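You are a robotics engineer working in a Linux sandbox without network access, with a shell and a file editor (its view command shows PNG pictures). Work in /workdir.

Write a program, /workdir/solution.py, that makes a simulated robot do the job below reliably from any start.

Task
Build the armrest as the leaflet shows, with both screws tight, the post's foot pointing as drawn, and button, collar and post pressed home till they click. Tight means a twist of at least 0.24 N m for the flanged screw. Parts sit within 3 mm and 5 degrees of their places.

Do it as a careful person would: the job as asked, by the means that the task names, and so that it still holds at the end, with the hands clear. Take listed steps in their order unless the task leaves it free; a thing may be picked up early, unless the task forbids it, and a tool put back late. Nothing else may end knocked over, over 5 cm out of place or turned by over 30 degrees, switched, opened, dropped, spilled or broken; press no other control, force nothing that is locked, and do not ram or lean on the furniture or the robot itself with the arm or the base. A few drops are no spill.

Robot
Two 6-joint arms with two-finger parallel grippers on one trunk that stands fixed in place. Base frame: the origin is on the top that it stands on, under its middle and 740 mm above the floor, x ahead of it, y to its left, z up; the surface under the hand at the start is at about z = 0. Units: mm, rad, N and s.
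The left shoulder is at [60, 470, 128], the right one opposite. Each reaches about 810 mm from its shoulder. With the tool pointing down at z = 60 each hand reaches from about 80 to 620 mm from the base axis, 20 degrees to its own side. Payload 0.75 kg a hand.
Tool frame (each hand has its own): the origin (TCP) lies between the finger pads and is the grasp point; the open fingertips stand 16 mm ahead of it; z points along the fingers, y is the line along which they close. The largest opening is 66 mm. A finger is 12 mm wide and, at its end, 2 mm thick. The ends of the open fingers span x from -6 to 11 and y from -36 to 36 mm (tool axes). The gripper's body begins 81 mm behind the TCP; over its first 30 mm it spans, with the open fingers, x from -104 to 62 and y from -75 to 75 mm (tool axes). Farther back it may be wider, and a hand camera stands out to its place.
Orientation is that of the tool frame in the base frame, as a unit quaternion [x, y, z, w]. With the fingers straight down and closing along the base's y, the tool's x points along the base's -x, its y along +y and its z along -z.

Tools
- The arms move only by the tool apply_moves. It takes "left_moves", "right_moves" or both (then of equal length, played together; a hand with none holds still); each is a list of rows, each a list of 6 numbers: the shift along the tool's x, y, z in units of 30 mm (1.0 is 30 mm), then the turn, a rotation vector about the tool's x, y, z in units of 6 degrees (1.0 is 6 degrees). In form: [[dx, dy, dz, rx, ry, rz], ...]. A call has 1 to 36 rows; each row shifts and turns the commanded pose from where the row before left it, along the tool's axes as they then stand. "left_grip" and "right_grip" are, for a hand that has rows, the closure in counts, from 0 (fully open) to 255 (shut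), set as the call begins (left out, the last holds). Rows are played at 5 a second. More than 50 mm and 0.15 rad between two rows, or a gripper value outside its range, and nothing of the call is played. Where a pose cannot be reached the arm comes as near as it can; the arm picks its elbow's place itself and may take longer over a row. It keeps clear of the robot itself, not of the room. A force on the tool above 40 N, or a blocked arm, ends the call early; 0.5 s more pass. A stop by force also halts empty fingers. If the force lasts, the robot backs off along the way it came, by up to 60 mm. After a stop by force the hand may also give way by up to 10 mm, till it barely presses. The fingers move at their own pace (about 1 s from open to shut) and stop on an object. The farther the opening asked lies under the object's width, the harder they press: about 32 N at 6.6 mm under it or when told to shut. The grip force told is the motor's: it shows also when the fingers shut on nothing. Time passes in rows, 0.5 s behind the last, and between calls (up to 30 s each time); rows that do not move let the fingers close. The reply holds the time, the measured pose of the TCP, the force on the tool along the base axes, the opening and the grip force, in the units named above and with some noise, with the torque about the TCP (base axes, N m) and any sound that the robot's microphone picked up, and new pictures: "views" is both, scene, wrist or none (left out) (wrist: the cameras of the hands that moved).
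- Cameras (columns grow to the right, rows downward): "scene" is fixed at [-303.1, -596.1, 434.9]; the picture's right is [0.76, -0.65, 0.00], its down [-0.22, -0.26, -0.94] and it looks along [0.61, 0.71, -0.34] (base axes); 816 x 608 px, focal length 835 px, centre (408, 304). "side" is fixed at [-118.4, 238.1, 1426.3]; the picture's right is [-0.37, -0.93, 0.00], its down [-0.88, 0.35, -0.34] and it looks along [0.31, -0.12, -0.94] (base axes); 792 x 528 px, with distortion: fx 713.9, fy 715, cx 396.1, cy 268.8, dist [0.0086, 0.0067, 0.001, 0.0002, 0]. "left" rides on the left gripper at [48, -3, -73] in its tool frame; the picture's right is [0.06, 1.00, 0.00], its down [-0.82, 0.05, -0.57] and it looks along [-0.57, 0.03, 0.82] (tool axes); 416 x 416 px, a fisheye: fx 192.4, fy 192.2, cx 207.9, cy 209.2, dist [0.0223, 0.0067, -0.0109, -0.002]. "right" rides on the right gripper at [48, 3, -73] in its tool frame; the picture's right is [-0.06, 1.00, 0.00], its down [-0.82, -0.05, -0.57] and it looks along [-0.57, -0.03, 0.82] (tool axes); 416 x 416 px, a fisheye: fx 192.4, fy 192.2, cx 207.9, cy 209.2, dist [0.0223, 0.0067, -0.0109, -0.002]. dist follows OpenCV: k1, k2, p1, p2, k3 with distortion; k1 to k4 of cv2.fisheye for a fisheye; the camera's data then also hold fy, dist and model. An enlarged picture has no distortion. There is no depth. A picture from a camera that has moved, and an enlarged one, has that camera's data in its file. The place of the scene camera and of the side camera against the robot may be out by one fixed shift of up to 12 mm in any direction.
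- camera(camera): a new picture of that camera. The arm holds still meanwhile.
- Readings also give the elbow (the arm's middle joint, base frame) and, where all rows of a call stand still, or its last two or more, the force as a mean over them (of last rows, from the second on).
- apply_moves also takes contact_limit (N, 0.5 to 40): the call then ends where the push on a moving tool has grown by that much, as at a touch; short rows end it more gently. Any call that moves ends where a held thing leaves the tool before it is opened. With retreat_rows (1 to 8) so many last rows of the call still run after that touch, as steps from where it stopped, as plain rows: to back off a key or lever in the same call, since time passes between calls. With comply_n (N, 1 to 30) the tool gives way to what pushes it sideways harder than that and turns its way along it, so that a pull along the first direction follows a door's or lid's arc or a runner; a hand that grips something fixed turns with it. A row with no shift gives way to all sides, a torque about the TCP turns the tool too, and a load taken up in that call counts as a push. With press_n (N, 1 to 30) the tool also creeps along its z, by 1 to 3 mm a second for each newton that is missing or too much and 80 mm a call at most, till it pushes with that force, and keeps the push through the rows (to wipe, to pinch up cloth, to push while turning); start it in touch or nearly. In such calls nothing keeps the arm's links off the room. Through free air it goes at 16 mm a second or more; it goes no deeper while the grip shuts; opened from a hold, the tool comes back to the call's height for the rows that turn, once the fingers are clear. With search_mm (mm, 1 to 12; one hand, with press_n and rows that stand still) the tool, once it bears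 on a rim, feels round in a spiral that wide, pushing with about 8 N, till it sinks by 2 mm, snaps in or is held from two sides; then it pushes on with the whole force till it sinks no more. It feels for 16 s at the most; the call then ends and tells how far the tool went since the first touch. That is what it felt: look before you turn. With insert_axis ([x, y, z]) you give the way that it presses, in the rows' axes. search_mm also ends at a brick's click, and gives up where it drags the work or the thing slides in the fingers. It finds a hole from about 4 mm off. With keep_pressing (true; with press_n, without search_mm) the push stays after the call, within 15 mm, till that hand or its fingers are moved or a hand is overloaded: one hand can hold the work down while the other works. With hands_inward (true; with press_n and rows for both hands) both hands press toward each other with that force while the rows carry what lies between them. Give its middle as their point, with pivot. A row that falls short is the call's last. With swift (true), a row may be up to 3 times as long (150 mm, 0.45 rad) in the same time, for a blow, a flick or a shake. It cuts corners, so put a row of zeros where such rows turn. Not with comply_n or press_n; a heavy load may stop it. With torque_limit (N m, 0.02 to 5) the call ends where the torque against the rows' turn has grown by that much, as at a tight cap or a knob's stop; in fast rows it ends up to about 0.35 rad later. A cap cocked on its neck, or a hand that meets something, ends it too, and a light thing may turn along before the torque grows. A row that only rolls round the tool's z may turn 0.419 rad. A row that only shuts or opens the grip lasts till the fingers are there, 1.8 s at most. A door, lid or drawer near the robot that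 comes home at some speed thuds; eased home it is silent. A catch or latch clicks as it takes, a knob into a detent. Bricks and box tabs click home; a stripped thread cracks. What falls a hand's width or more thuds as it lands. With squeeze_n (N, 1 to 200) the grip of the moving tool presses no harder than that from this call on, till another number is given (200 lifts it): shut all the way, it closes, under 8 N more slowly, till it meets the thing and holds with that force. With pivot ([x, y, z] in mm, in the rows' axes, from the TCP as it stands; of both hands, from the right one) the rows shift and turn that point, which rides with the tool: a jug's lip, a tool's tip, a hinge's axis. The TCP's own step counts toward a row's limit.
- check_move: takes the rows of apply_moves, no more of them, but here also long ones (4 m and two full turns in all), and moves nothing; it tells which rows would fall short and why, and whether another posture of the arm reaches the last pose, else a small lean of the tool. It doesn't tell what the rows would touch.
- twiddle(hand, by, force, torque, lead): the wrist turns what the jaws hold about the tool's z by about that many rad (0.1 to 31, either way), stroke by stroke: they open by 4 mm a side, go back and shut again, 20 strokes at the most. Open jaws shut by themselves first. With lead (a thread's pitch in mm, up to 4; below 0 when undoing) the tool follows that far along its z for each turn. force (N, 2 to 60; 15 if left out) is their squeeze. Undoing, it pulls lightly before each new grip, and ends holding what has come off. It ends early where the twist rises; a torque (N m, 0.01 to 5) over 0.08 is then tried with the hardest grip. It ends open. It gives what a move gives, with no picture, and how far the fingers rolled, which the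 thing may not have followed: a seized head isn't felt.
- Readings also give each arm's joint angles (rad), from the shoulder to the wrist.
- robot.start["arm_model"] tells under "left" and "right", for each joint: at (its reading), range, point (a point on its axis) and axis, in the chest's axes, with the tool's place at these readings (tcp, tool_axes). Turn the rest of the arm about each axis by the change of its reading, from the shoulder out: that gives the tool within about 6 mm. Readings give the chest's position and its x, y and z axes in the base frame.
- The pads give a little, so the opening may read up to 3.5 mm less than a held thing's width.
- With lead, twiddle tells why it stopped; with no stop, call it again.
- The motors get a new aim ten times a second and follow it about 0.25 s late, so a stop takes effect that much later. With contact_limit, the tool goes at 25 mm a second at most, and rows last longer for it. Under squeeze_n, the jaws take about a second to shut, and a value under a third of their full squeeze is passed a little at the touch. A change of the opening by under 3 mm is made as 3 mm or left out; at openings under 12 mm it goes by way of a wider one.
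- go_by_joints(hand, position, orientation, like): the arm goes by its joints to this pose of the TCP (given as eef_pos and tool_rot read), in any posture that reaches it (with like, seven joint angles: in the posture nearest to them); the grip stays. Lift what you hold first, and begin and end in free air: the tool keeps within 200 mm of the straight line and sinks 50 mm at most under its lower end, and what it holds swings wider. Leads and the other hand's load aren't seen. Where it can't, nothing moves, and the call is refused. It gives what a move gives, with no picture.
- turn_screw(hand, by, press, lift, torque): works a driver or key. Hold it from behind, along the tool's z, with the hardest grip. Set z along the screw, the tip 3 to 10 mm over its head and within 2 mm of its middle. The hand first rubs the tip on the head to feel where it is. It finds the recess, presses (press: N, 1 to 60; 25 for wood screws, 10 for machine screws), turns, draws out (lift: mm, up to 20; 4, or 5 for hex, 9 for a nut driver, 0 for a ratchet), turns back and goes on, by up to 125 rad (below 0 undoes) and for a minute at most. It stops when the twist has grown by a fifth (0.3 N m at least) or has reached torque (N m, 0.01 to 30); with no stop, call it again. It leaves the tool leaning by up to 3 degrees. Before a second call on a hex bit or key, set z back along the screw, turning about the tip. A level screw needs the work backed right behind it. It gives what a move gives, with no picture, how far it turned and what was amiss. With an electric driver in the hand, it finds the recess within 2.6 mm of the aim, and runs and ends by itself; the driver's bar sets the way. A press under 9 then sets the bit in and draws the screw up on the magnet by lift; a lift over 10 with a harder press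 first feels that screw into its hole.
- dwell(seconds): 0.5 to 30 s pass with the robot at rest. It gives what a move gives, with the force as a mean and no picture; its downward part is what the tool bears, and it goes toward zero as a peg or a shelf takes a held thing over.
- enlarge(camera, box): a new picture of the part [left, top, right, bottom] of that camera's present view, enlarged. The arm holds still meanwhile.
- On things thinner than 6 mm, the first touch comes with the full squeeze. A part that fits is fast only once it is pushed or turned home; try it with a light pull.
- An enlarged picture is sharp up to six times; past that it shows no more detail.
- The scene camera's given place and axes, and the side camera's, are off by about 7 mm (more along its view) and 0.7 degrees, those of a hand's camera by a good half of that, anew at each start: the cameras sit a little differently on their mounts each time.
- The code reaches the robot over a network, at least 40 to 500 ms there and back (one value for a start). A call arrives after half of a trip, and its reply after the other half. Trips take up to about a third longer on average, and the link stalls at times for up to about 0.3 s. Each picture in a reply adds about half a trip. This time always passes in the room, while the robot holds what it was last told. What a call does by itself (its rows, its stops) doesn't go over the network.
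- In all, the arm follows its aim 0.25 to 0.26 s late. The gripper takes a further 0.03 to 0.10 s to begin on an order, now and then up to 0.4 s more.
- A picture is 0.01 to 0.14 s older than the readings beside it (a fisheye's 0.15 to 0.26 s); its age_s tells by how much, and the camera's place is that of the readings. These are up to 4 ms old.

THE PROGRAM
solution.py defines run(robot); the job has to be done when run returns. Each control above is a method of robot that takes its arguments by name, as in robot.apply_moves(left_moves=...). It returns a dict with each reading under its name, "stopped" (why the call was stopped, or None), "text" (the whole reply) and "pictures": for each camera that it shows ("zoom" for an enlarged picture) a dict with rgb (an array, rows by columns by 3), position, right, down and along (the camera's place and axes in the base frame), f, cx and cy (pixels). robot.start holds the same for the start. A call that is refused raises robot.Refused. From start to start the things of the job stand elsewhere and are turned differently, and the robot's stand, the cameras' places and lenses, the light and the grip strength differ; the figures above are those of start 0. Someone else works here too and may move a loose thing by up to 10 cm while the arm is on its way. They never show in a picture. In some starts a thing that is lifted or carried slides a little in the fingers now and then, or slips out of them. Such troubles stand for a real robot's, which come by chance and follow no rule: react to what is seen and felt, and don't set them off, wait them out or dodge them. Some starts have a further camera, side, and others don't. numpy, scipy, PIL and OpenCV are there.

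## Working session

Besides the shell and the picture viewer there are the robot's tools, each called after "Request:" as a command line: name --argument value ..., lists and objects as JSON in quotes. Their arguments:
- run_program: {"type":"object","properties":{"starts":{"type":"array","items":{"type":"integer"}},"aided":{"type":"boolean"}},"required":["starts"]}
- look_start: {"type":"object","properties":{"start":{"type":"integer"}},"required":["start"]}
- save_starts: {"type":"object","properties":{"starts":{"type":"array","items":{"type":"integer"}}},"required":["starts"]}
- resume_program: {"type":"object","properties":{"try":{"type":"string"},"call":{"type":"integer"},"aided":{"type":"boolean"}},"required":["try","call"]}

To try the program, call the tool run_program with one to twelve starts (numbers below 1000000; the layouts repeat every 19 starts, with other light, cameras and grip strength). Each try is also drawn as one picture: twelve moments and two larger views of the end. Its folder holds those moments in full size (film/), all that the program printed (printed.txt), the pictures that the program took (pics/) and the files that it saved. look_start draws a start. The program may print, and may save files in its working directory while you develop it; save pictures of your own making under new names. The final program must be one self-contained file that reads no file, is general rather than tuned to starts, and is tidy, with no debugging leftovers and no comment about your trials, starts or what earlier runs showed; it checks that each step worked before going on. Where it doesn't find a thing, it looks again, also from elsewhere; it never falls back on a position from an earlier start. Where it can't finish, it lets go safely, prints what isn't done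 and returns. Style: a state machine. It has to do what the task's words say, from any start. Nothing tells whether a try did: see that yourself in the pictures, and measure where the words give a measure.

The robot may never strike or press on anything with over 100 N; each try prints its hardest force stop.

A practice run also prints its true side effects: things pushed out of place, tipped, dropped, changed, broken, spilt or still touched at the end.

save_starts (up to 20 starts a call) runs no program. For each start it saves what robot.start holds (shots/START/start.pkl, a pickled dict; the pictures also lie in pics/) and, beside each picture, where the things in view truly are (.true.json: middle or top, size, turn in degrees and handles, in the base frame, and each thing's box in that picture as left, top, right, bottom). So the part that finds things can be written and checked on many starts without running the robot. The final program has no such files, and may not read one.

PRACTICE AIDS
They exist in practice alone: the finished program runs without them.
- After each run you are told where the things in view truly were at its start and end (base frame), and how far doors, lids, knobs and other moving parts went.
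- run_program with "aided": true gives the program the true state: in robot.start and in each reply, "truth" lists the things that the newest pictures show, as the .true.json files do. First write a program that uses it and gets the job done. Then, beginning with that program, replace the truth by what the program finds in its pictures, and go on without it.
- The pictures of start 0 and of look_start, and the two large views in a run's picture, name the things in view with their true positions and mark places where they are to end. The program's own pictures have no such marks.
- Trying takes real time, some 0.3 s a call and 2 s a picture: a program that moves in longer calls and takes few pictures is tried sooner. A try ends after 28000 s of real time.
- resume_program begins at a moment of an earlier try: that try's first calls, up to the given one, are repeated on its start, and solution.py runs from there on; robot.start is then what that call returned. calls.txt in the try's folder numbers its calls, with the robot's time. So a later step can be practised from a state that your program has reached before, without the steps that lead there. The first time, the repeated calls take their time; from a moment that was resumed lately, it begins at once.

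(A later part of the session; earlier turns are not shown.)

```bash
cd /workdir/dev; cat m_hand.py m_move.py
```

```text
from m_kin import *
from m_shapes import *


# ---------------------------------------------------------------------------
# One arm: where its tool truly is, and moving it there against the joints' friction
# ---------------------------------------------------------------------------
class Trouble(Exception):
    """A step did not work."""


class Stopped(Trouble):
    """The robot ended a move early."""


class Calibration:
    """Maps joint readings to the tool's true pose, learnt from sightings of the jig.

    Unknowns: joint offsets, sag of three joints, shift and turn of the base, twist of the tool."""
    PRIOR = np.r_[np.radians([1, 1.5, 1.5, 3, 3, 4]), np.radians([0.4, 0.4, 0.8]), 15, 15, 3, math.radians(1),
                  1.5, 1, 1, np.radians([0.5, 0.5, 1])]
    UNEXPLAINED = np.diag(np.r_[0.5, 0.5, 0.5, np.radians([0.15, 0.15, 0.15])] ** 2)

    def __init__(self, chain):
        self.chain = chain
        self.x = np.zeros(len(self.PRIOR))
        self.cov = np.diag(self.PRIOR ** 2)
        self.sightings = []
        self.rest = (np.zeros(6), np.zeros(6))      # joints and unexplained twist of the last sighting

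    def loads(self, q):
        """Rough weight moments on shoulder, elbow and wrist pitch, each up to about 1."""
        fore = math.sin(q[1] + q[2])
        hand = math.cos(q[1] + q[2]) * math.cos(q[3]) * math.sin(q[4]) + fore * math.cos(q[4])
        pitch = math.cos(q[1] + q[2]) * math.sin(q[4]) + fore * math.cos(q[3]) * math.cos(q[4])
        loads = np.zeros((6, 3))
        loads[1, 0] = 0.55 * math.sin(q[1] + self.chain.crank) + 0.35 * fore + 0.1 * hand
        loads[2, 1] = 0.8 * fore + 0.2 * hand
        loads[4, 2] = pitch
        return loads

    def bend(self, q):
        return self.x[:6] + self.loads(q) @ self.x[6:9]

    def ends(self):
        return pose(self.x[9:12], rot_z(self.x[12])), pose(self.x[13:16], rot(self.x[16:19]))

    def modelled(self, q):
        base, tool = self.ends()
        return base @ self.chain.forward(q + self.bend(q)) @ tool

    def leftover(self, q):
        return self.rest[1] * math.exp(-np.linalg.norm(q - self.rest[0]) / 0.6)

    def forward(self, q):
        return nudged(self.modelled(q), self.leftover(q))

    def inverse(self, T, near, margin=0.02):
        base, tool = self.ends()
        q = near
        for _ in range(3):
            bent = self.chain.inverse(inv(base) @ nudged(T, -self.leftover(q)) @ inv(tool), near + self.bend(near), -0.12)
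            if bent is None:
                return None
            q = bent - self.bend(q)
        limits = self.chain.limits
        return q if np.all((q > limits[:, 0] + margin) & (q < limits[:, 1] - margin)) else None

    def slopes(self, q):
        T, J = self.modelled(q), self.chain.jacobian(q + self.bend(q))
        tool = np.kron(np.eye(2), T[:3, :3])
        return np.c_[J, J @ self.loads(q), np.eye(6)[:, :3], np.r_[cross(EZ, T[:3, 3]), EZ], tool]

    def doubt(self, q):
        """Covariance of the tool's pose."""
        A = self.slopes(q)
        return A @ self.cov @ A.T + 2 * self.UNEXPLAINED

    def learn(self, q, T, cov):
        """Takes in that the tool was seen at T with these readings."""
        self.sightings = [s for s in self.sightings if np.abs(s[0] - q).max() > 0.04][-50:] + [(q.copy(), T, cov)]
        for _ in range(3):
            H = np.diag(self.PRIOR ** -2.0)
            g = -H @ self.x
            for joints, seen, noise in self.sightings:
                A, r = self.slopes(joints), gap(seen, self.modelled(joints))
                W = np.linalg.inv(noise + self.UNEXPLAINED)
                W = W / max(1, math.sqrt(r @ W @ r) / 4) if len(self.sightings) > 3 else W
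                H, g = H + A.T @ W @ A, g + A.T @ W @ r
            self.x = self.x + np.linalg.solve(H, g)
        self.cov = np.linalg.inv(H)
        self.rest = (q.copy(), self.UNEXPLAINED @ np.linalg.solve(self.UNEXPLAINED + cov, gap(T, self.modelled(q))))


class Hand:
    FRICTION = vec(1.5, 15, 6, 3, 5, 3.5) * 1e-3      # how far an aim leads a sliding joint
    JERK = vec(1.3, 2.5, 3, 3.5, 3.5, 3) * 1e-3       # how unevenly a joint breaks loose
    STIFFNESS = vec(100, 340, 380, 65, 90, 15) * 1e3  # N mm per rad
    OPEN = 66.0

    def __init__(self, cell, side):
        self.cell, self.side = cell, side
        start = cell.robot.start
        self.chain = Chain(start["arm_model"][side], vec(*start["chest position"]).round())
        self.calibration = Calibration(self.chain)
        self.read(start)
        self.aim = self.q.copy()            # the commanded joint angles
        self.adrift = True                  # whether the robot's own aim may differ from them
        self.lead = np.zeros(6)             # aim less reading, friction aside
        self.mount = inv(self.chain.forward(self.q)) @ View(start["pictures"][side]).told
        self.told_mount = self.mount.copy()
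        self.views = []                     # pictures taken since the last move
        self.held = None                    # the thing in the fingers
        self.hold = None                    # its pose in the tool's frame
        self.source = None                  # the stance in which it was taken

    # -- readings ----------------------------------------------------------
    def read(self, reply):
        self.readings = list(reply[self.side + "_joint angles"])
        q = np.array(self.readings)[Chain.JOINTS] * self.chain.signs
        told = pose(reply[self.side + "_eef_pos"], Rotation.from_quat(reply[self.side + "_tool_rot"]).as_matrix())
        J, weights = self.chain.jacobian(q), vec(0.15, 0.15, 0.15, 1e-3, 1e-3, 1e-3) ** -2
        H = (J.T * weights) @ J + np.eye(6) / 6e-4 ** 2
        self.q = q + np.linalg.solve(H, (J.T * weights) @ gap(told, self.chain.forward(q)))
        self.opening = reply[self.side + "_gripper_width"]
        self.squeeze = reply[self.side + "_gripper_force"]
        self.force = vec(*reply.get(self.side + "_mean force", reply[self.side + "_force"]))
        self.torque = vec(*reply[self.side + "_wrist_torque"])

    @property
    def T(self):
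        return self.calibration.forward(self.q)

    @property
    def touching(self):
        return self.force[2] > 7

    def joints_for(self, T, near=None, margin=0.02):
        return self.calibration.inverse(T, self.q if near is None else near, margin)

    def balls(self, opening):
        """Balls that fill the gripper and its load, in the tool's frame."""
        balls = hand_balls(int(round(opening)))
        if self.held:
            points = apply(self.hold, self.held.kind.points)
            balls = np.r_[balls, np.c_[points, np.ones(len(points))]]
        return balls

    # -- moving ------------------------------------------------------------
    def closure(self, opening):
        return int(np.clip(round(255 * (1 - opening / self.OPEN)), 0, 255))

    def send(self, aims, opening=None, free=True, **options):
        """Commands these joint angles, a row each. `free` says that the tool touches nothing."""
        if opening is not None:
            options[self.side + "_grip"] = self.closure(opening)
        before, reply = self.q, None
        self.views = []
        for first in range(0, len(aims), 36):
            rows, T = [], self.chain.forward(self.aim)
            for aim in aims[first:first + 36]:
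                step, T = inv(T) @ self.chain.forward(aim), self.chain.forward(aim)
                rows.append(np.r_[step[:3, 3] / 30, np.degrees(rotvec(step[:3, :3])) / 6].round(7).tolist())
            reply = self.cell.call("apply_moves", **{self.side + "_moves": rows}, **options)
            self.aim = aim.copy()
            if reply["stopped"]:
                self.aim, self.adrift = self.q.copy(), True
                raise Stopped(f"the {self.side} hand was stopped: {reply['stopped']}")
        if free and not self.touching:
            last = aims[-1] - aims[max(0, len(aims) - 4)] if len(aims) > 3 else self.q - before
            sliding = (np.abs(self.q - before) > 3e-3) & (np.abs(last) > 1e-3)
            play = self.aim - self.q - self.lead
            expected = np.where(sliding, np.sign(last) * self.FRICTION, np.clip(play, -self.FRICTION, self.FRICTION))
            self.lead = self.lead + (0.75 if len(aims) > 5 else 0.5) * (play - expected)
        return reply

    def take_aim(self):
        """Rows are relative, so after a stop the robot is told once where to stand."""
        if self.adrift:
            aim, T = self.q.copy(), self.chain.forward(self.q)
            self.cell.call("go_by_joints", hand=self.side, position=T[:3, 3].tolist(), like=self.readings,
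                           orientation=Rotation.from_matrix(T[:3, :3]).as_quat().tolist())
            self.aim, self.adrift, self.views = aim, False, []

    def glide(self, path, pace=40.0, **options):
        """Runs through joint angles at `pace` mm a row at the most, easing in and out."""
        points = [self.q] + list(path)
        steps = [np.zeros(6)] + [b - a for a, b in zip(points, points[1:])]
        poses = [self.chain.forward(q) for q in points]
        lengths = [0.0]
        for a, b, step in zip(poses, poses[1:], steps[1:]):
            far, turn = apart(a, b)
            lengths.append(lengths[-1] + max(far / pace, turn / min(7.5, 0.4 * pace), np.abs(step).max() / 0.2, 1e-6))
        count = max(1, math.ceil(lengths[-1] + min(2.0, lengths[-1])))
        speeds = np.minimum(1, 0.36 * np.minimum(np.arange(count) + 1.5, count - np.arange(count)))
        marks = np.cumsum(speeds) / speeds.sum() * lengths[-1]
        aims, slack, last = [], np.clip(self.aim - self.q - self.lead, -self.FRICTION, self.FRICTION), self.q
        for q in np.array([np.interp(marks, lengths, column) for column in np.array(points).T]).T:
            slack = np.clip(slack + 5 * (q - last), -self.FRICTION, self.FRICTION)
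            aims.append(q + self.lead + slack)
            last = q
        return self.send(self.bridged(aims), **options)

    def bridged(self, aims):
        """The aims with rows put in where a step would be too long."""
        out, last = [], self.aim
        for aim in aims:
            far, turn = apart(self.chain.forward(last), self.chain.forward(aim))
            count = math.ceil(max(far / 47, turn / 8.2, 1e-6))
            out += [last + (aim - last) * (k + 1) / count for k in range(count)]
            last = aim
        return out

    def line(self, T, start=None):
        """Joint angles along the straight way to a pose, or None."""
        q = self.q if start is None else start
        origin = self.calibration.forward(q)
        d = gap(T, origin)
        count = math.ceil(max(np.linalg.norm(d[:3]) / 15, np.linalg.norm(d[3:]) / 0.1, 1e-6))
        path = []
        for k in range(count):
            following = self.joints_for(nudged(origin, d * (k + 1) / count), q)
            if following is None or np.abs(following - q).max() > 0.6:
                return None
            q = following
            path.append(q)
        return path

    def move(self, T, pace=12.0, **options):
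        path = self.line(T)
        if path is None:
            raise Trouble(f"the {self.side} hand cannot move there in a line")
        return self.glide(path, pace, **options)

    def pause(self, rows=1, **options):
        return self.send([self.aim] * rows, free=False, **options)

    def step_joints(self, change, rows=1, **options):
        """A small change of some joints, with their friction taken up first."""
        goal = self.q + change + self.lead + np.sign(change) * self.FRICTION
        goal = np.where(change > 0, np.maximum(goal, self.aim + change / 2), np.minimum(goal, self.aim + change / 2))
        goal = np.where(change == 0, self.aim, goal)
        return self.send([goal - change * k / rows for k in reversed(range(rows))], **options)

    def sunk(self, depth, point, q=None):
        """The joints after the shoulder alone has lowered a point of the tool by this much."""
        q = (self.q if q is None else q).copy()
        height = apply(self.calibration.forward(q), point)[2] - depth
        for _ in range(2):
            where = apply(self.calibration.forward(q), point)
            q[1] += (where[2] - height) / ((where - self.chain.shoulder) @ rot_z(q[0])[:, 0])
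        return q

    def over(self, T, point, height):
        """The pose from which the shoulder alone lowers the tool onto T."""
        q = self.joints_for(T)
        if q is None:
            raise Trouble(f"the {self.side} hand cannot reach that far")
        return self.calibration.forward(self.sunk(-height, point, q))

    def settle(self, T, point, across, degrees, height=0.0, within=1.5, tries=8):
        """Edges about till a point of the tool, `height` over its goal, would sink onto the goal."""
        allowed = np.r_[across, across, within, np.radians(np.ones(3) * degrees)]
        for attempt in range(tries + 1):
            above = apply(self.T, point)[2] - apply(T, point)[2]
            landing = self.calibration.forward(self.sunk(above, point))
            error = gap(T @ pose(point), landing @ pose(point))
            error[2] = max(height - above, 2.5) if self.touching else height - above
            error /= allowed
            worst = max(math.hypot(*error[:2]), *np.abs(error[2:]))
            if worst < 1 or attempt == tries:
                return worst
            J = self.slopes(self.q, point)
            J[[0, 1, 3, 4, 5]] -= np.outer(J[[0, 1, 3, 4, 5], 1], J[2] / J[2, 1])
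            J /= allowed[:, None]
            best = (np.inf, None)
            for chosen in (np.flatnonzero([n >> j & 1 for j in range(6)]) for n in range(1, 64)):
                A = J[:, chosen]
                change = np.linalg.solve(A.T @ A + np.eye(len(chosen)) * 100, A.T @ error)
                cost = ((error - A @ change) ** 2).sum() + 0.35 * ((A * self.JERK[chosen]) ** 2).sum()
                if cost < best[0]:
                    best = (cost, chosen, change)
            change = np.zeros(6)
            change[best[1]] = best[2]
            self.step_joints(change, rows=2 if np.abs(change).max() > 0.012 else 1)

    def lower(self, height, point, force=6.0, tries=6):
        """Sinks a point of the tool to a height, or till the push is `force`; tells how much is left."""
        for _ in range(tries):
            left = apply(self.T, point)[2] - height
            if left < 0.5 or self.force[2] > force:
                break
            change = self.sunk(max(left, 1.5), point) - self.q
            self.step_joints(change, rows=math.ceil(left / 4), free=False)
        return apply(self.T, point)[2] - height

    def slopes(self, q, point):
        """The Jacobian of a point of the tool."""
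        J = self.chain.jacobian(q + self.calibration.bend(q))
        J[:3] += cross(J[3:].T, self.calibration.forward(q)[:3, :3] @ point).T
        return J

    def bearing(self, q, point, force):
        """What to add to the aim for a point of the tool to push down with this force."""
        return -force * self.slopes(q, point)[2] / self.STIFFNESS + (0, self.FRICTION[1], 0, 0, 0, 0)

    def push(self, point, force):
        """One step toward the reading of a point of the tool that pushes straight down with this force."""
        felt = self.slopes(self.q, np.zeros(3)).T @ np.r_[self.force, 1e3 * self.torque]
        goal = self.aim + 0.55 * (felt - force * self.slopes(self.q, point)[2]) / self.STIFFNESS
        return self.send([goal], free=False)

    def rub(self, point, radius):
        """Circles a point of the tool that bears on something, so that it can slip into a mouth."""
        used = vec(1, 0, 0.6, 1, 1, 0)
        inverse = used[:, None] * np.linalg.pinv(self.slopes(self.q, point)[:3] * used, rcond=0.05)
        changes = [inverse @ (radius * math.cos(a), radius * math.sin(a), 0) for a in np.arange(10) * math.pi / 4]
        aims = [self.aim + change + np.clip(3 * change, -self.FRICTION, self.FRICTION) for change in changes]
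        self.send(aims + [self.aim], free=False)

    def relax(self):
        self.send(self.bridged([self.q + self.lead]), free=False)

    # -- seeing ------------------------------------------------------------
    def picture(self, point=None, radius=None):
        """A picture of the hand's camera: all that it sees, or a ball round a point."""
        if point is None:
            view = View(self.cell.call("camera", camera=self.side)["pictures"][self.side])
        else:
            wide = self.cell.lens[self.side]
            wide.T = self.T @ self.mount
            far = np.linalg.norm(point - wide.T[:3, 3])
            half = np.clip(wide.f * math.atan2(radius, far), wide.width / 12, wide.width / 3.4)
            middle = np.clip(wide.project(point) + 0.5, half, wide.width - half)
            box = np.r_[middle - half, middle + half].tolist()
            view = View(self.cell.call("enlarge", camera=self.side, box=box)["pictures"]["zoom"])
        self.mask_fingers(view)
        self.views.append(view)
        self.refresh()
        return view

    def refresh(self):
        for view in self.views:
            view.T = self.T @ self.mount

    def mask_fingers(self, view, grow=0.8):
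        view.T = self.mount.copy()
        view.unmasked = view.valid.copy()
        mask = np.zeros_like(view.valid)
        corners = np.r_[FINGER_OUTLINE, FINGER_OUTLINE[:1]]
        outline = np.concatenate([np.linspace(a, b, 8) for a, b in zip(corners, corners[1:])])
        for s in (1, -1):
            pixels = view.project(TIP + (outline + (0, self.opening / 2, 0)) * (1, s, 1))
            cv2.fillPoly(mask, [np.clip(pixels, -2e4, 2e4).round().astype(np.int32)], 1)
        size = 2 * math.ceil(grow * view.f / 90) + 3
        rays = view.rays(np.stack(np.meshgrid(np.arange(view.width), np.arange(view.height)), -1))
        view.valid[(cv2.dilate(mask, np.ones((size, size), np.uint8)) > 0) | (rays[..., 2] < -0.15 * rays[..., 0])] = 0

    def calibrate_mount(self):
        """Finds where the camera sits from how it sees the open fingertips."""
        view = self.picture(apply(self.T, (3, 0, 10)), 52)
        masked, view.valid, view.T = view.valid, view.unmasked, self.told_mount
        fingers, best = finger_shape(self.opening), Fit(np.eye(4))
        for depth in np.arange(-15, 16, 2.5):
            start = search_shape(view, fingers, pose(depth * self.told_mount[:3, 2]), 45, blur=2.5)[1]
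            fit = fit_shape([view], fingers, pose(start[:3, 3]), spread(6, 0.3), reach=(10, 6, 3, 2), centre=np.eye(4), swell=0.01)
            best = max(best, fit, key=lambda f: f.share - 0.2 * f.rms)
        view.valid, view._edge_maps = masked, {}
        if best.share > 0.92:
            self.mount = inv(best.T) @ self.told_mount
        self.views.remove(view)
        return best
from m_find import *


# ---------------------------------------------------------------------------
# Going places and looking
# ---------------------------------------------------------------------------
class Mover(Cell):
    PARKED = {"left": pose((340, 380, 250), about(EZ, -20) @ DOWN), "right": pose((300, -430, 250), about(EZ, 20) @ DOWN)}

    def park(self, hand):
        if apart(hand.T, self.PARKED[hand.side])[0] > 40:
            self.drive(hand, hand.joints_for(self.PARKED[hand.side], Planner.POSTURE))

    def drive(self, hand, goal, opening=None):
        path = Planner(self, hand).route(goal, max(hand.opening, opening or 0))
        if path is None:
            raise Trouble(f"no free way for the {hand.side} hand")
        hand.take_aim()
        hand.glide(path, 28 if hand.held else 42, opening=opening)

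    def travel(self, hand, goal, opening=None):
        self.park(self.other(hand))
        self.drive(hand, goal, opening)

    def retreat(self, hand):
        """Lifts the hand, and what it holds, out of whatever it stands in."""
        planner = Planner(self, hand)
        for _ in range(7):
            if planner.margin(hand.q, hand.balls(hand.opening), planner.room) > 9:
                return
            path = None if hand.held else hand.line(hand.T @ pose(-25 * EZ))
            path = path or hand.line(shifted(hand.T, 25 * EZ)) or [planner.raised(hand.q, 25)]
            if path[0] is None:
                return
            hand.glide(path, 7, free=False)

    def look(self, hand, *spots):
        """A wide picture and close ones of (point, radius); the jig in them corrects the hand."""
        hand.pause()
        hand.picture()
        for point, radius in spots:
            hand.picture(point, radius)
        return self.sight_jig(hand)

    def glance(self, point, far, turn, slant=14, hands=None):
        """Looks at a point with the nearest hand that can; tells which one did."""
        for hand in hands or sorted(self.hands, key=lambda hand: np.linalg.norm(point - hand.chain.shoulder)):
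            q = Planner(self, hand).vantage(point, far, turn if hand.side == "right" else -turn, slant)
            if q is not None:
                self.travel(hand, q, Hand.OPEN)
                self.look(hand, (point, 45) if far < 220 else (apply(self.jig, (-20, 0, 10)), 170))
                return hand
        return None

    def sight(self, view, skip=None):
        """The picture sorted by colour, with all known things in it accounted for."""
        sight = Sight(view)
        sight.explain(self.jig_shape, self.jig, self.jig_spots)
        for thing in self.things:
            if thing.T is not None and thing is not skip:
                sight.explain(thing.kind.shape, self.where(thing))
        sight.sort((50, -500), self.jig[:2, 3] + (140 if self.leaflet.T is None else 330, 560))
        return sight

    def match(self, hand, thing, start, prior, reach=25, turns=(0,), count=None):
        """Fits a thing to the hand's closest pictures, from a pose that may be a little off."""
        shape, others = thing.kind.shape, self.screens(thing)
        views = sorted(hand.views, key=lambda view: view.f)[-(count or 1 + (thing.kind.radius > 40)):]
        starts = [start, search_shape(views[-1], shape, start, reach, others, turns, EZ, blur=2.5)[1]]
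        fits = [fit_shape(views, shape, T, prior, others, (10, 6, 3, 2), start) for T in starts]
        return max(fits, key=lambda fit: fit.share - 0.2 * fit.rms)

    def refit(self, hand, thing, slack=1.5):
        """Measures a part of the armrest in the hand's present pictures."""
        fit = self.match(hand, thing, thing.T, spread((slack, slack, 0.1), (0.05, 0.05, slack / 3)), 12)
        self.note("refit", hand, thing, fit)
        if fit.share > 0.45 and fit.count > 12:
            thing.T = fit.T
        return fit
```

```bash
cd /workdir/dev; cat m_stock.py m_skill.py
```

```text
from m_move import *


# ---------------------------------------------------------------------------
# Taking stock: finding the jig, the leaflet and every loose thing
# ---------------------------------------------------------------------------
class Finder(Mover):
    # Rounds of points to look at from afar, in the jig's frame, each with the hand's turn.
    OUTLOOKS = ([(-170, -130, 15), (130, -140, 70), (-170, 130, 15), (130, 140, 70)],
                [(0, -330, 40), (150, -20, 40), (-200, -260, -30), (-190, 0, 60), (0, 330, 40)])

    def find_fixtures(self, pictures):
        """Lays the jig's frame by the given pictures, then ties both hands to it. Returns their wide views."""
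        fits = {name: find_jig(View(picture), self.jig_shape) for name, picture in pictures.items()}
        fits = {name: fit for name, fit in fits.items() if fit.share > 0.5}
        if self.jig is None:
            if not fits:
                raise Trouble("the pad is not to be seen")
            yaw = np.average([heading(fit.T[:3, 0]) for fit in fits.values()], weights=[1 if name in self.lens else 20 for name in fits])
            self.jig = pose(np.mean([fit.p for fit in fits.values()], 0) * (1, 1, 0), about(EZ, yaw))
            self.pad.T = self.jig.copy()
        for hand in self.hands:
            hand.pause(opening=Hand.OPEN)
            hand.calibrate_mount()
            self.look(hand, (apply(self.jig, (-20, 0, 10)), 170))
        views = [hand.views[0] for hand in self.hands]
        self.find_leaflet(views)
        return views

    def find_leaflet(self, views):
        """The leaflet's stand is the one tall thing near the work."""
        self.leaflet.T = None
        sights = [self.sight(view) for view in views]
        places = level_grid(self.jig[0, 3] + np.arange(90, 280, 5), np.arange(-520, 100, 5), 0).reshape(-1, 3)
        for T in propose(sights, LEAFLET, LEAFLET.rests[0], places, range(-20, 21, 2))[:1]:
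            fit = fit_shape(views, LEAFLET.shape, T, spread((8, 8, 0.5), (0.3, 0.3, 3)), self.screens(), (8, 5, 3))
            self.note("leaflet", None, fit.p, fit.share, likeness(sights, LEAFLET.marks, fit.T[:3, :3], fit.p[None])[0])
            if likeness(sights, LEAFLET.marks, fit.T[:3, :3], fit.p[None])[0] > 0.5:
                self.leaflet.T = fit.T
                return
        raise Trouble("the leaflet is not to be seen")

    def missing(self):
        return [thing for thing in self.things if thing.T is None]

    def search(self, views=()):
        """Looks for all missing things: first where they last were, then all over the bench."""
        views, tried = list(views), []
        rounds = [[(thing.last * (1, 1, 0), turn) for thing in self.missing() if thing.last is not None for turn in (10, 80)]]
        rounds += [[(apply(self.jig, (x, y, 0)), turn) for x, y, turn in outlooks] for outlooks in self.OUTLOOKS]
        for outlooks in rounds:
            if outlooks and self.missing():
                for point, turn in outlooks:
                    hand = self.glance(point, 290, turn)
                    views += hand.views[:1] if hand else []
                for thing in self.missing():
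                    if thing.kind.levels and views:
                        self.spot_large(thing, views)
                self.spot_small(views, tried)

    def spot_large(self, thing, views):
        sights, best = [self.sight(view) for view in views], Fit(np.eye(4))
        for k, level in enumerate(thing.kind.levels):
            if best.score < (1.6 if k == 1 else 1.3):
                places = level_grid(np.arange(60, 720, 6), np.arange(-500, 560, 6), level).reshape(-1, 3)
                best = max(recognise(sights, thing.kind, places, self.screens()) + [best], key=lambda fit: fit.score)
        self.note("large", None, thing, best)
        if best.score > 1.1:
            thing.T = best.T

    def spot_small(self, views, tried):
        """Goes to the patches that most views agree on and sees what they are."""
        for _ in range(9):
            if all(thing.kind.levels for thing in self.missing()):
                return
            patches = [(*middle, min(1, area / 120), k) for k, view in enumerate(views)
                       for middle, area in self.sight(view).patches()
                       if area < 6000 and all(np.linalg.norm(middle - spot) > 24 for spot in tried)]
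            if not patches:
                return
            points, weights, owners = np.split(np.array(patches), (3, 4), 1)
            near = (np.linalg.norm(points[:, None] - points, axis=2) < 20) * weights.T
            support = sum((near * (owners.T == k)).max(1) for k in range(len(views)))
            if support.max() < 0.6:
                return
            tried.append(np.average(points, 0, near[support.argmax()]))
            self.examine(tried[-1], views, min(support.max(), 4))

    def examine(self, spot, views, support):
        """Tells from close by, and if need be from several sides, which small part lies at a spot, and how."""
        loose = [thing for thing in self.things if not thing.fixed and not thing.kind.levels]
        places = footings(self.jig_shape, self.jig, spot, 34, 2)
        for thing in (self.plate, self.sleeve):
            if thing.fixed:
                tops = footings(thing.kind.shape, thing.T, spot, 34, 2)
                places = np.r_[places, tops[tops[:, 2] > 0]]
        sights, options, ranked = [], [], []
        for turn in (70, -10, 130):
            hand = self.glance(spot, 190, turn, 28)
            if hand is None:
                continue
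            views.append(hand.views[0])
            sights.append(self.sight(hand.views[-1]))
            for kind in dict.fromkeys(thing.kind for thing in loose):
                fits = recognise(sights[-1:], kind, places, self.screens(), range(0, 360, 15))
                options += [(kind, rest, fit.T) for rest, fit in enumerate(fits) if fit.score > 0.45]
            ranked = sorted(((self.weigh(sights, kind, T) + 0.15 * (rest == 0), kind.name, rest, k)
                             for k, (kind, rest, T) in enumerate(options)), reverse=True)
            self.note("examine", hand, spot, support, [(name, rest, round(score, 2)) for score, name, rest, _ in ranked[:4]], [(options[k][0], options[k][2]) for *_, k in ranked[:1]])
            if not ranked or ranked[0][0] < 0.6:
                return
            rival = next((option[0] for option in ranked if option[1:3] != ranked[0][1:3]), 0)
            if ranked[0][0] > 1.9 - 0.5 * len(sights) and ranked[0][0] - rival > 0.35 / len(sights) ** 2:
                break
        if ranked and ranked[0][0] + 0.15 * support > 1.3:
            kind, _, T = options[ranked[0][3]]
            thing = min((thing for thing in loose if thing.kind is kind),
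                        key=lambda thing: -1 if thing.T is None else np.linalg.norm(thing.middle - spot))
            if thing.T is None or ranked[0][0] > 1.6:
                thing.T = T

    def weigh(self, sights, kind, T):
        """The mean score of a pose over pictures that may each be a little off."""
        prior = spread((2.5, 2.5, 1), (kind.lean, kind.lean, 4))
        fits = [fit_shape([sight.view], kind.shape, T, prior, self.screens(), (9, 6, 4, 2.5)) for sight in sights]
        return np.mean([scored([sight], kind, fit).score for sight, fit in zip(sights, fits)])

    def find_studs(self):
        """Measures just where the pad's studs stand."""
        hand = self.glance(apply(self.pad.T, (0, 0, STUD_TOP)), 210, 20)
        if hand is None:
            raise Trouble("no hand can look at the pad")
        for y in (STUD, -STUD):
            hand.picture(apply(self.pad.T, (0, y, 45)), 18)
        if self.refit(hand, self.pad, 2.5).share < 0.45:
            raise Trouble("the pad's studs are not to be seen")
from m_stock import *


# ---------------------------------------------------------------------------
# Handling: taking a part, turning it over if need be, putting it down
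# ---------------------------------------------------------------------------
class Handler(Finder):
    SNUG = (4, 2.5)         # how far each finger opens where a part is let go

    def inspect(self, hand, thing):
        """Measures a loose thing from where the hand stands; tells whether it is still there."""
        kind = thing.kind
        self.look(hand, (thing.middle, kind.radius + 16))
        prior = spread((8, 8, 1 + kind.lean), (kind.lean, kind.lean, 8), offset=thing.middle - thing.T[:3, 3])
        fit = self.match(hand, thing, thing.T, prior, 70, (0,) if kind.round else (-6, -3, 0, 3, 6))
        fit = scored([self.sight(hand.views[-1], thing)], kind, fit)
        self.note("inspect", hand, thing, fit)
        if fit.score > 0.75:
            thing.T = fit.T
        else:
            thing.lose()
        return thing.T is not None

    def measure_hold(self, hand):
        """Measures how the part sits in the fingers, from the present pictures; it may have slid or swung."""
        T, thing = hand.T, hand.held
        place, pinch = T @ hand.hold, apply(T @ hand.hold, hand.source.grasp.point)
        fit = self.match(hand, thing, place, spread((2, 0.8, 2), (2, 5, 2), T[:3, :3], pinch - place[:3, 3]))
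        if fit.share < 0.6:
            prior = spread((4, 0.8, 4), (3, 10, 3), T[:3, :3], pinch - place[:3, 3])
            for swing, drop in itertools.product((0, 7, -7, 16, -16, 30, -30), (0, 5)):
                start = pose(pinch - drop * EZ, about(T[:3, 1], swing)) @ pose(-pinch) @ place
                other = self.match(hand, thing, start, prior, 45)
                fit = other if other.share > fit.share + 0.08 and other.count > 0.7 * fit.count else fit
        self.note("hold", hand, thing, fit)
        if fit.share > 0.35:
            hand.hold = inv(T) @ fit.T
        return fit.share > 0.35

    def tool_for(self, hand, place):
        """The tool's pose that puts the held part at a place."""
        return hand.held.kind.nearest(place, hand.T @ hand.hold) @ inv(hand.hold)

    # -- taking --------------------------------------------------------------
    def fetch(self, thing, offers):
        """Takes a thing with one of the grasps that `offers` lists, with their costs, for each hand."""
        for _ in range(7):
            if thing.T is None:
                self.search()
            if thing.T is None:
                self.move_aside(self.post, f"the {thing.kind.name} is nowhere to be seen")
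                continue
            take = self.best_take(thing, thing.T, offers)
            if take is None:
                self.rearrange(thing, offers)
            elif self.pick(thing, take):
                return take.hand
        raise Trouble(f"the {thing.kind.name} could not be taken")

    def best_take(self, thing, place, offers):
        takes = [Planner(self, hand, thing).cheapest(costs, thing.kind.alike(place)) for hand, costs in offers.items()]
        return min((take for take in takes if take), key=lambda take: take.cost, default=None)

    def pick(self, thing, stance):
        """Tells whether the thing is in the hand; if not, where it lies has been measured anew."""
        hand, grasp = stance.hand, stance.grasp
        self.note("pick", hand, thing.kind.name, grasp.width, angle(stance.T[:3, 2], -EZ), stance.cost, stance.opening)
        self.travel(hand, stance.backed, stance.opening)
        if not self.inspect(hand, thing):
            return False
        place = thing.kind.nearest(thing.T, stance.place)
        T = place @ grasp.tool
        far, turn = apart(T, stance.T)
        if far > 12 or turn > 12 or (max(far, turn) > 3 and not Planner(self, hand, thing).stance(grasp, place)):
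            return False
        hand.move(T @ pose(-16 * EZ))
        hand.settle(T @ pose(-16 * EZ), TIP, 1.8, 2, within=4)
        hand.move(T, 6)
        hand.settle(T, TIP, 1.0, 1.5, within=1.0)
        hold = inv(hand.T) @ place
        self.note("at grasp", hand, gap(hand.T @ pose(TIP), T @ pose(TIP))[:3], hand.force)
        hand.pause(opening=0, squeeze_n=200)
        hand.pause()
        self.note("closed", hand, hand.opening, hand.squeeze, grasp.width)
        if abs(hand.opening - grasp.width + 1.5) > 4:
            hand.pause(opening=stance.opening)
            hand.move(hand.T @ pose(-Stance.BACK * EZ), 8)
            thing.lose()
            return False
        stance.place, stance.T = place, T
        hand.held, hand.hold, hand.source = thing, shifted(hold, -apply(hold, grasp.point)[1] * EY), stance
        hand.move(shifted(hand.T, 28 * EZ), 8)
        if not self.still_holds(hand):
            raise Trouble(f"the {thing.kind.name} slipped out of the fingers")
        return True

    def still_holds(self, hand):
        """Whether the fingers still have their part; if not, it counts as lost."""
        if hand.held and hand.opening < 2:
            hand.held.T = self.where(hand.held)
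            hand.held.lose()
            hand.held = None
        return hand.held is not None

    # -- putting down ----------------------------------------------------------
    def release(self, hand, opening):
        hand.held.T = self.where(hand.held)
        hand.pause(opening=opening)
        hand.held = None
        hand.move(hand.T @ pose(-Stance.BACK * EZ), 10)

    def put(self, stance):
        """Sets the held thing down gently in this stance."""
        hand, thing = stance.hand, stance.hand.held
        self.travel(hand, stance.lifted)
        self.look(hand, (apply(self.where(thing), thing.kind.middle), thing.kind.radius + 14))
        self.measure_hold(hand)
        T = self.tool_for(hand, stance.place)
        if max(apart(T, stance.T)) > 20 or hand.line(hand.over(T, TIP, 8)) is None:
            T = stance.T
        hand.move(hand.over(T, TIP, 8), 6)
        hand.lower(apply(T, TIP)[2], TIP, 5)
        self.note("put", hand, thing.kind.name, apply(hand.T, TIP) - apply(T, TIP), hand.force)
        self.release(hand, stance.opening)

    def free_spots(self, thing):
        """Roomy spots on the bench, the handiest first."""
        room = Planner(self, self.hands[0], thing).room
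        grid = level_grid(np.arange(140, 500, 15), np.arange(-420, 421, 15), 0).reshape(-1, 3)
        free = room.distances(grid + 10 * EZ, slice(None)).min(0)
        reach = np.min([np.linalg.norm(grid - hand.chain.shoulder, axis=1) for hand in self.hands], 0)
        worth = np.minimum(free, thing.kind.radius + 45) - 0.06 * np.linalg.norm(grid - thing.middle, axis=1)
        worth[(free < 0.4 * thing.kind.radius + 22) | (reach < 260) | (reach > 540)] = -np.inf
        for _ in range(10):
            if np.isfinite(worth.max()):
                spot = grid[worth.argmax()]
                worth[np.linalg.norm(grid - spot, axis=1) < 70] = -np.inf
                yield spot

    def placings(self, thing, spot):
        """The poses in which a thing can be let go on a spot, each with the pose that it then rests in."""
        kind, room = thing.kind, Planner(self, self.hands[0], thing).room
        for start in kind.rests + kind.topples:
            rest = max(kind.rests, key=lambda rest: np.sum(rest[:3, :3] * start[:3, :3]))
            for yaw in [0] if kind.round and abs(start[2, 2]) > 0.99 else range(0, 360, 30):
                spin = pose(spot, about(EZ, yaw))
                if room.clearance(Thing(kind, spin @ start).balls(), 20) > 12:
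                    yield spin @ start, spin @ rest

    def plan_shift(self, thing, offers=None):
        """Stances that take a thing to a free spot; with `offers`, so that one of those grasps then suits it."""
        planners = [Planner(self, hand, thing) for hand in self.hands]
        takes = {planner: planner.stances(thing.kind.alike(thing.T)) for planner in planners}
        plans = []
        for count, spot in enumerate(self.free_spots(thing) if any(takes.values()) else ()):
            for place, rest in self.placings(thing, spot):
                puts = [(planner.cheapest({grasp: take.cost for grasp, take in found.items()}, thing.kind.alike(place), plays=self.SNUG), found)
                        for planner, found in takes.items()]
                for put, found in puts:
                    onward = put and (self.best_take(thing, rest, offers) if offers else put)
                    if onward:
                        plans.append((put.cost + onward.cost + count / 2, found[put.grasp], put))
            if plans and count >= 3:
                break
        return min(plans, key=lambda plan: plan[0])[1:] if plans else None

    def shift(self, thing, plan):
        """Carries out such a plan. Things that lay close may have been propped, so they are looked for anew."""
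        take, put = plan
        if self.pick(thing, take):
            near = Room([(thing.kind.shape, take.place)])
            self.put(put)
            for other in self.things:
                if not other.fixed and other.T is not None and (other is thing or near.clearance(other.balls()) < 4):
                    other.lose()
            self.search()

    def move_aside(self, thing, reason):
        plan = None if thing is None or thing.fixed or thing.T is None else self.plan_shift(thing)
        if plan is None:
            raise Trouble(reason)
        self.shift(thing, plan)

    def rearrange(self, thing, offers):
        """Lays a thing so that it can be taken as needed, or clears away the part that is in the way."""
        plan = self.plan_shift(thing, offers)
        if plan:
            return self.shift(thing, plan)
        others = [t for t in self.things if t not in (thing, self.driver) and not t.fixed and t.T is not None]
        gaps = {other: Room([(other.kind.shape, other.T)]).clearance(thing.balls(), 90) for other in others}
        nearest = min((other for other in others if gaps[other] < 80), key=gaps.get, default=None)
        return self.move_aside(nearest, f"no hand can take the {thing.kind.name} as it lies")

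    def put_back(self, hand):
        """Sets the held thing down where it was taken, or on a free spot if that was on the armrest."""
        thing, stance = hand.held, hand.source
        if thing is not self.driver and apply(stance.place, thing.kind.points)[:, 2].min() > 30:
            planner = Planner(self, hand, thing)
            puts = (planner.cheapest({stance.grasp: 0}, [T for place, _ in self.placings(thing, spot) for T in thing.kind.alike(place)],
                                     plays=self.SNUG) for spot in self.free_spots(thing))
            stance = next((put for put in puts if put), stance)
        self.put(stance)
```

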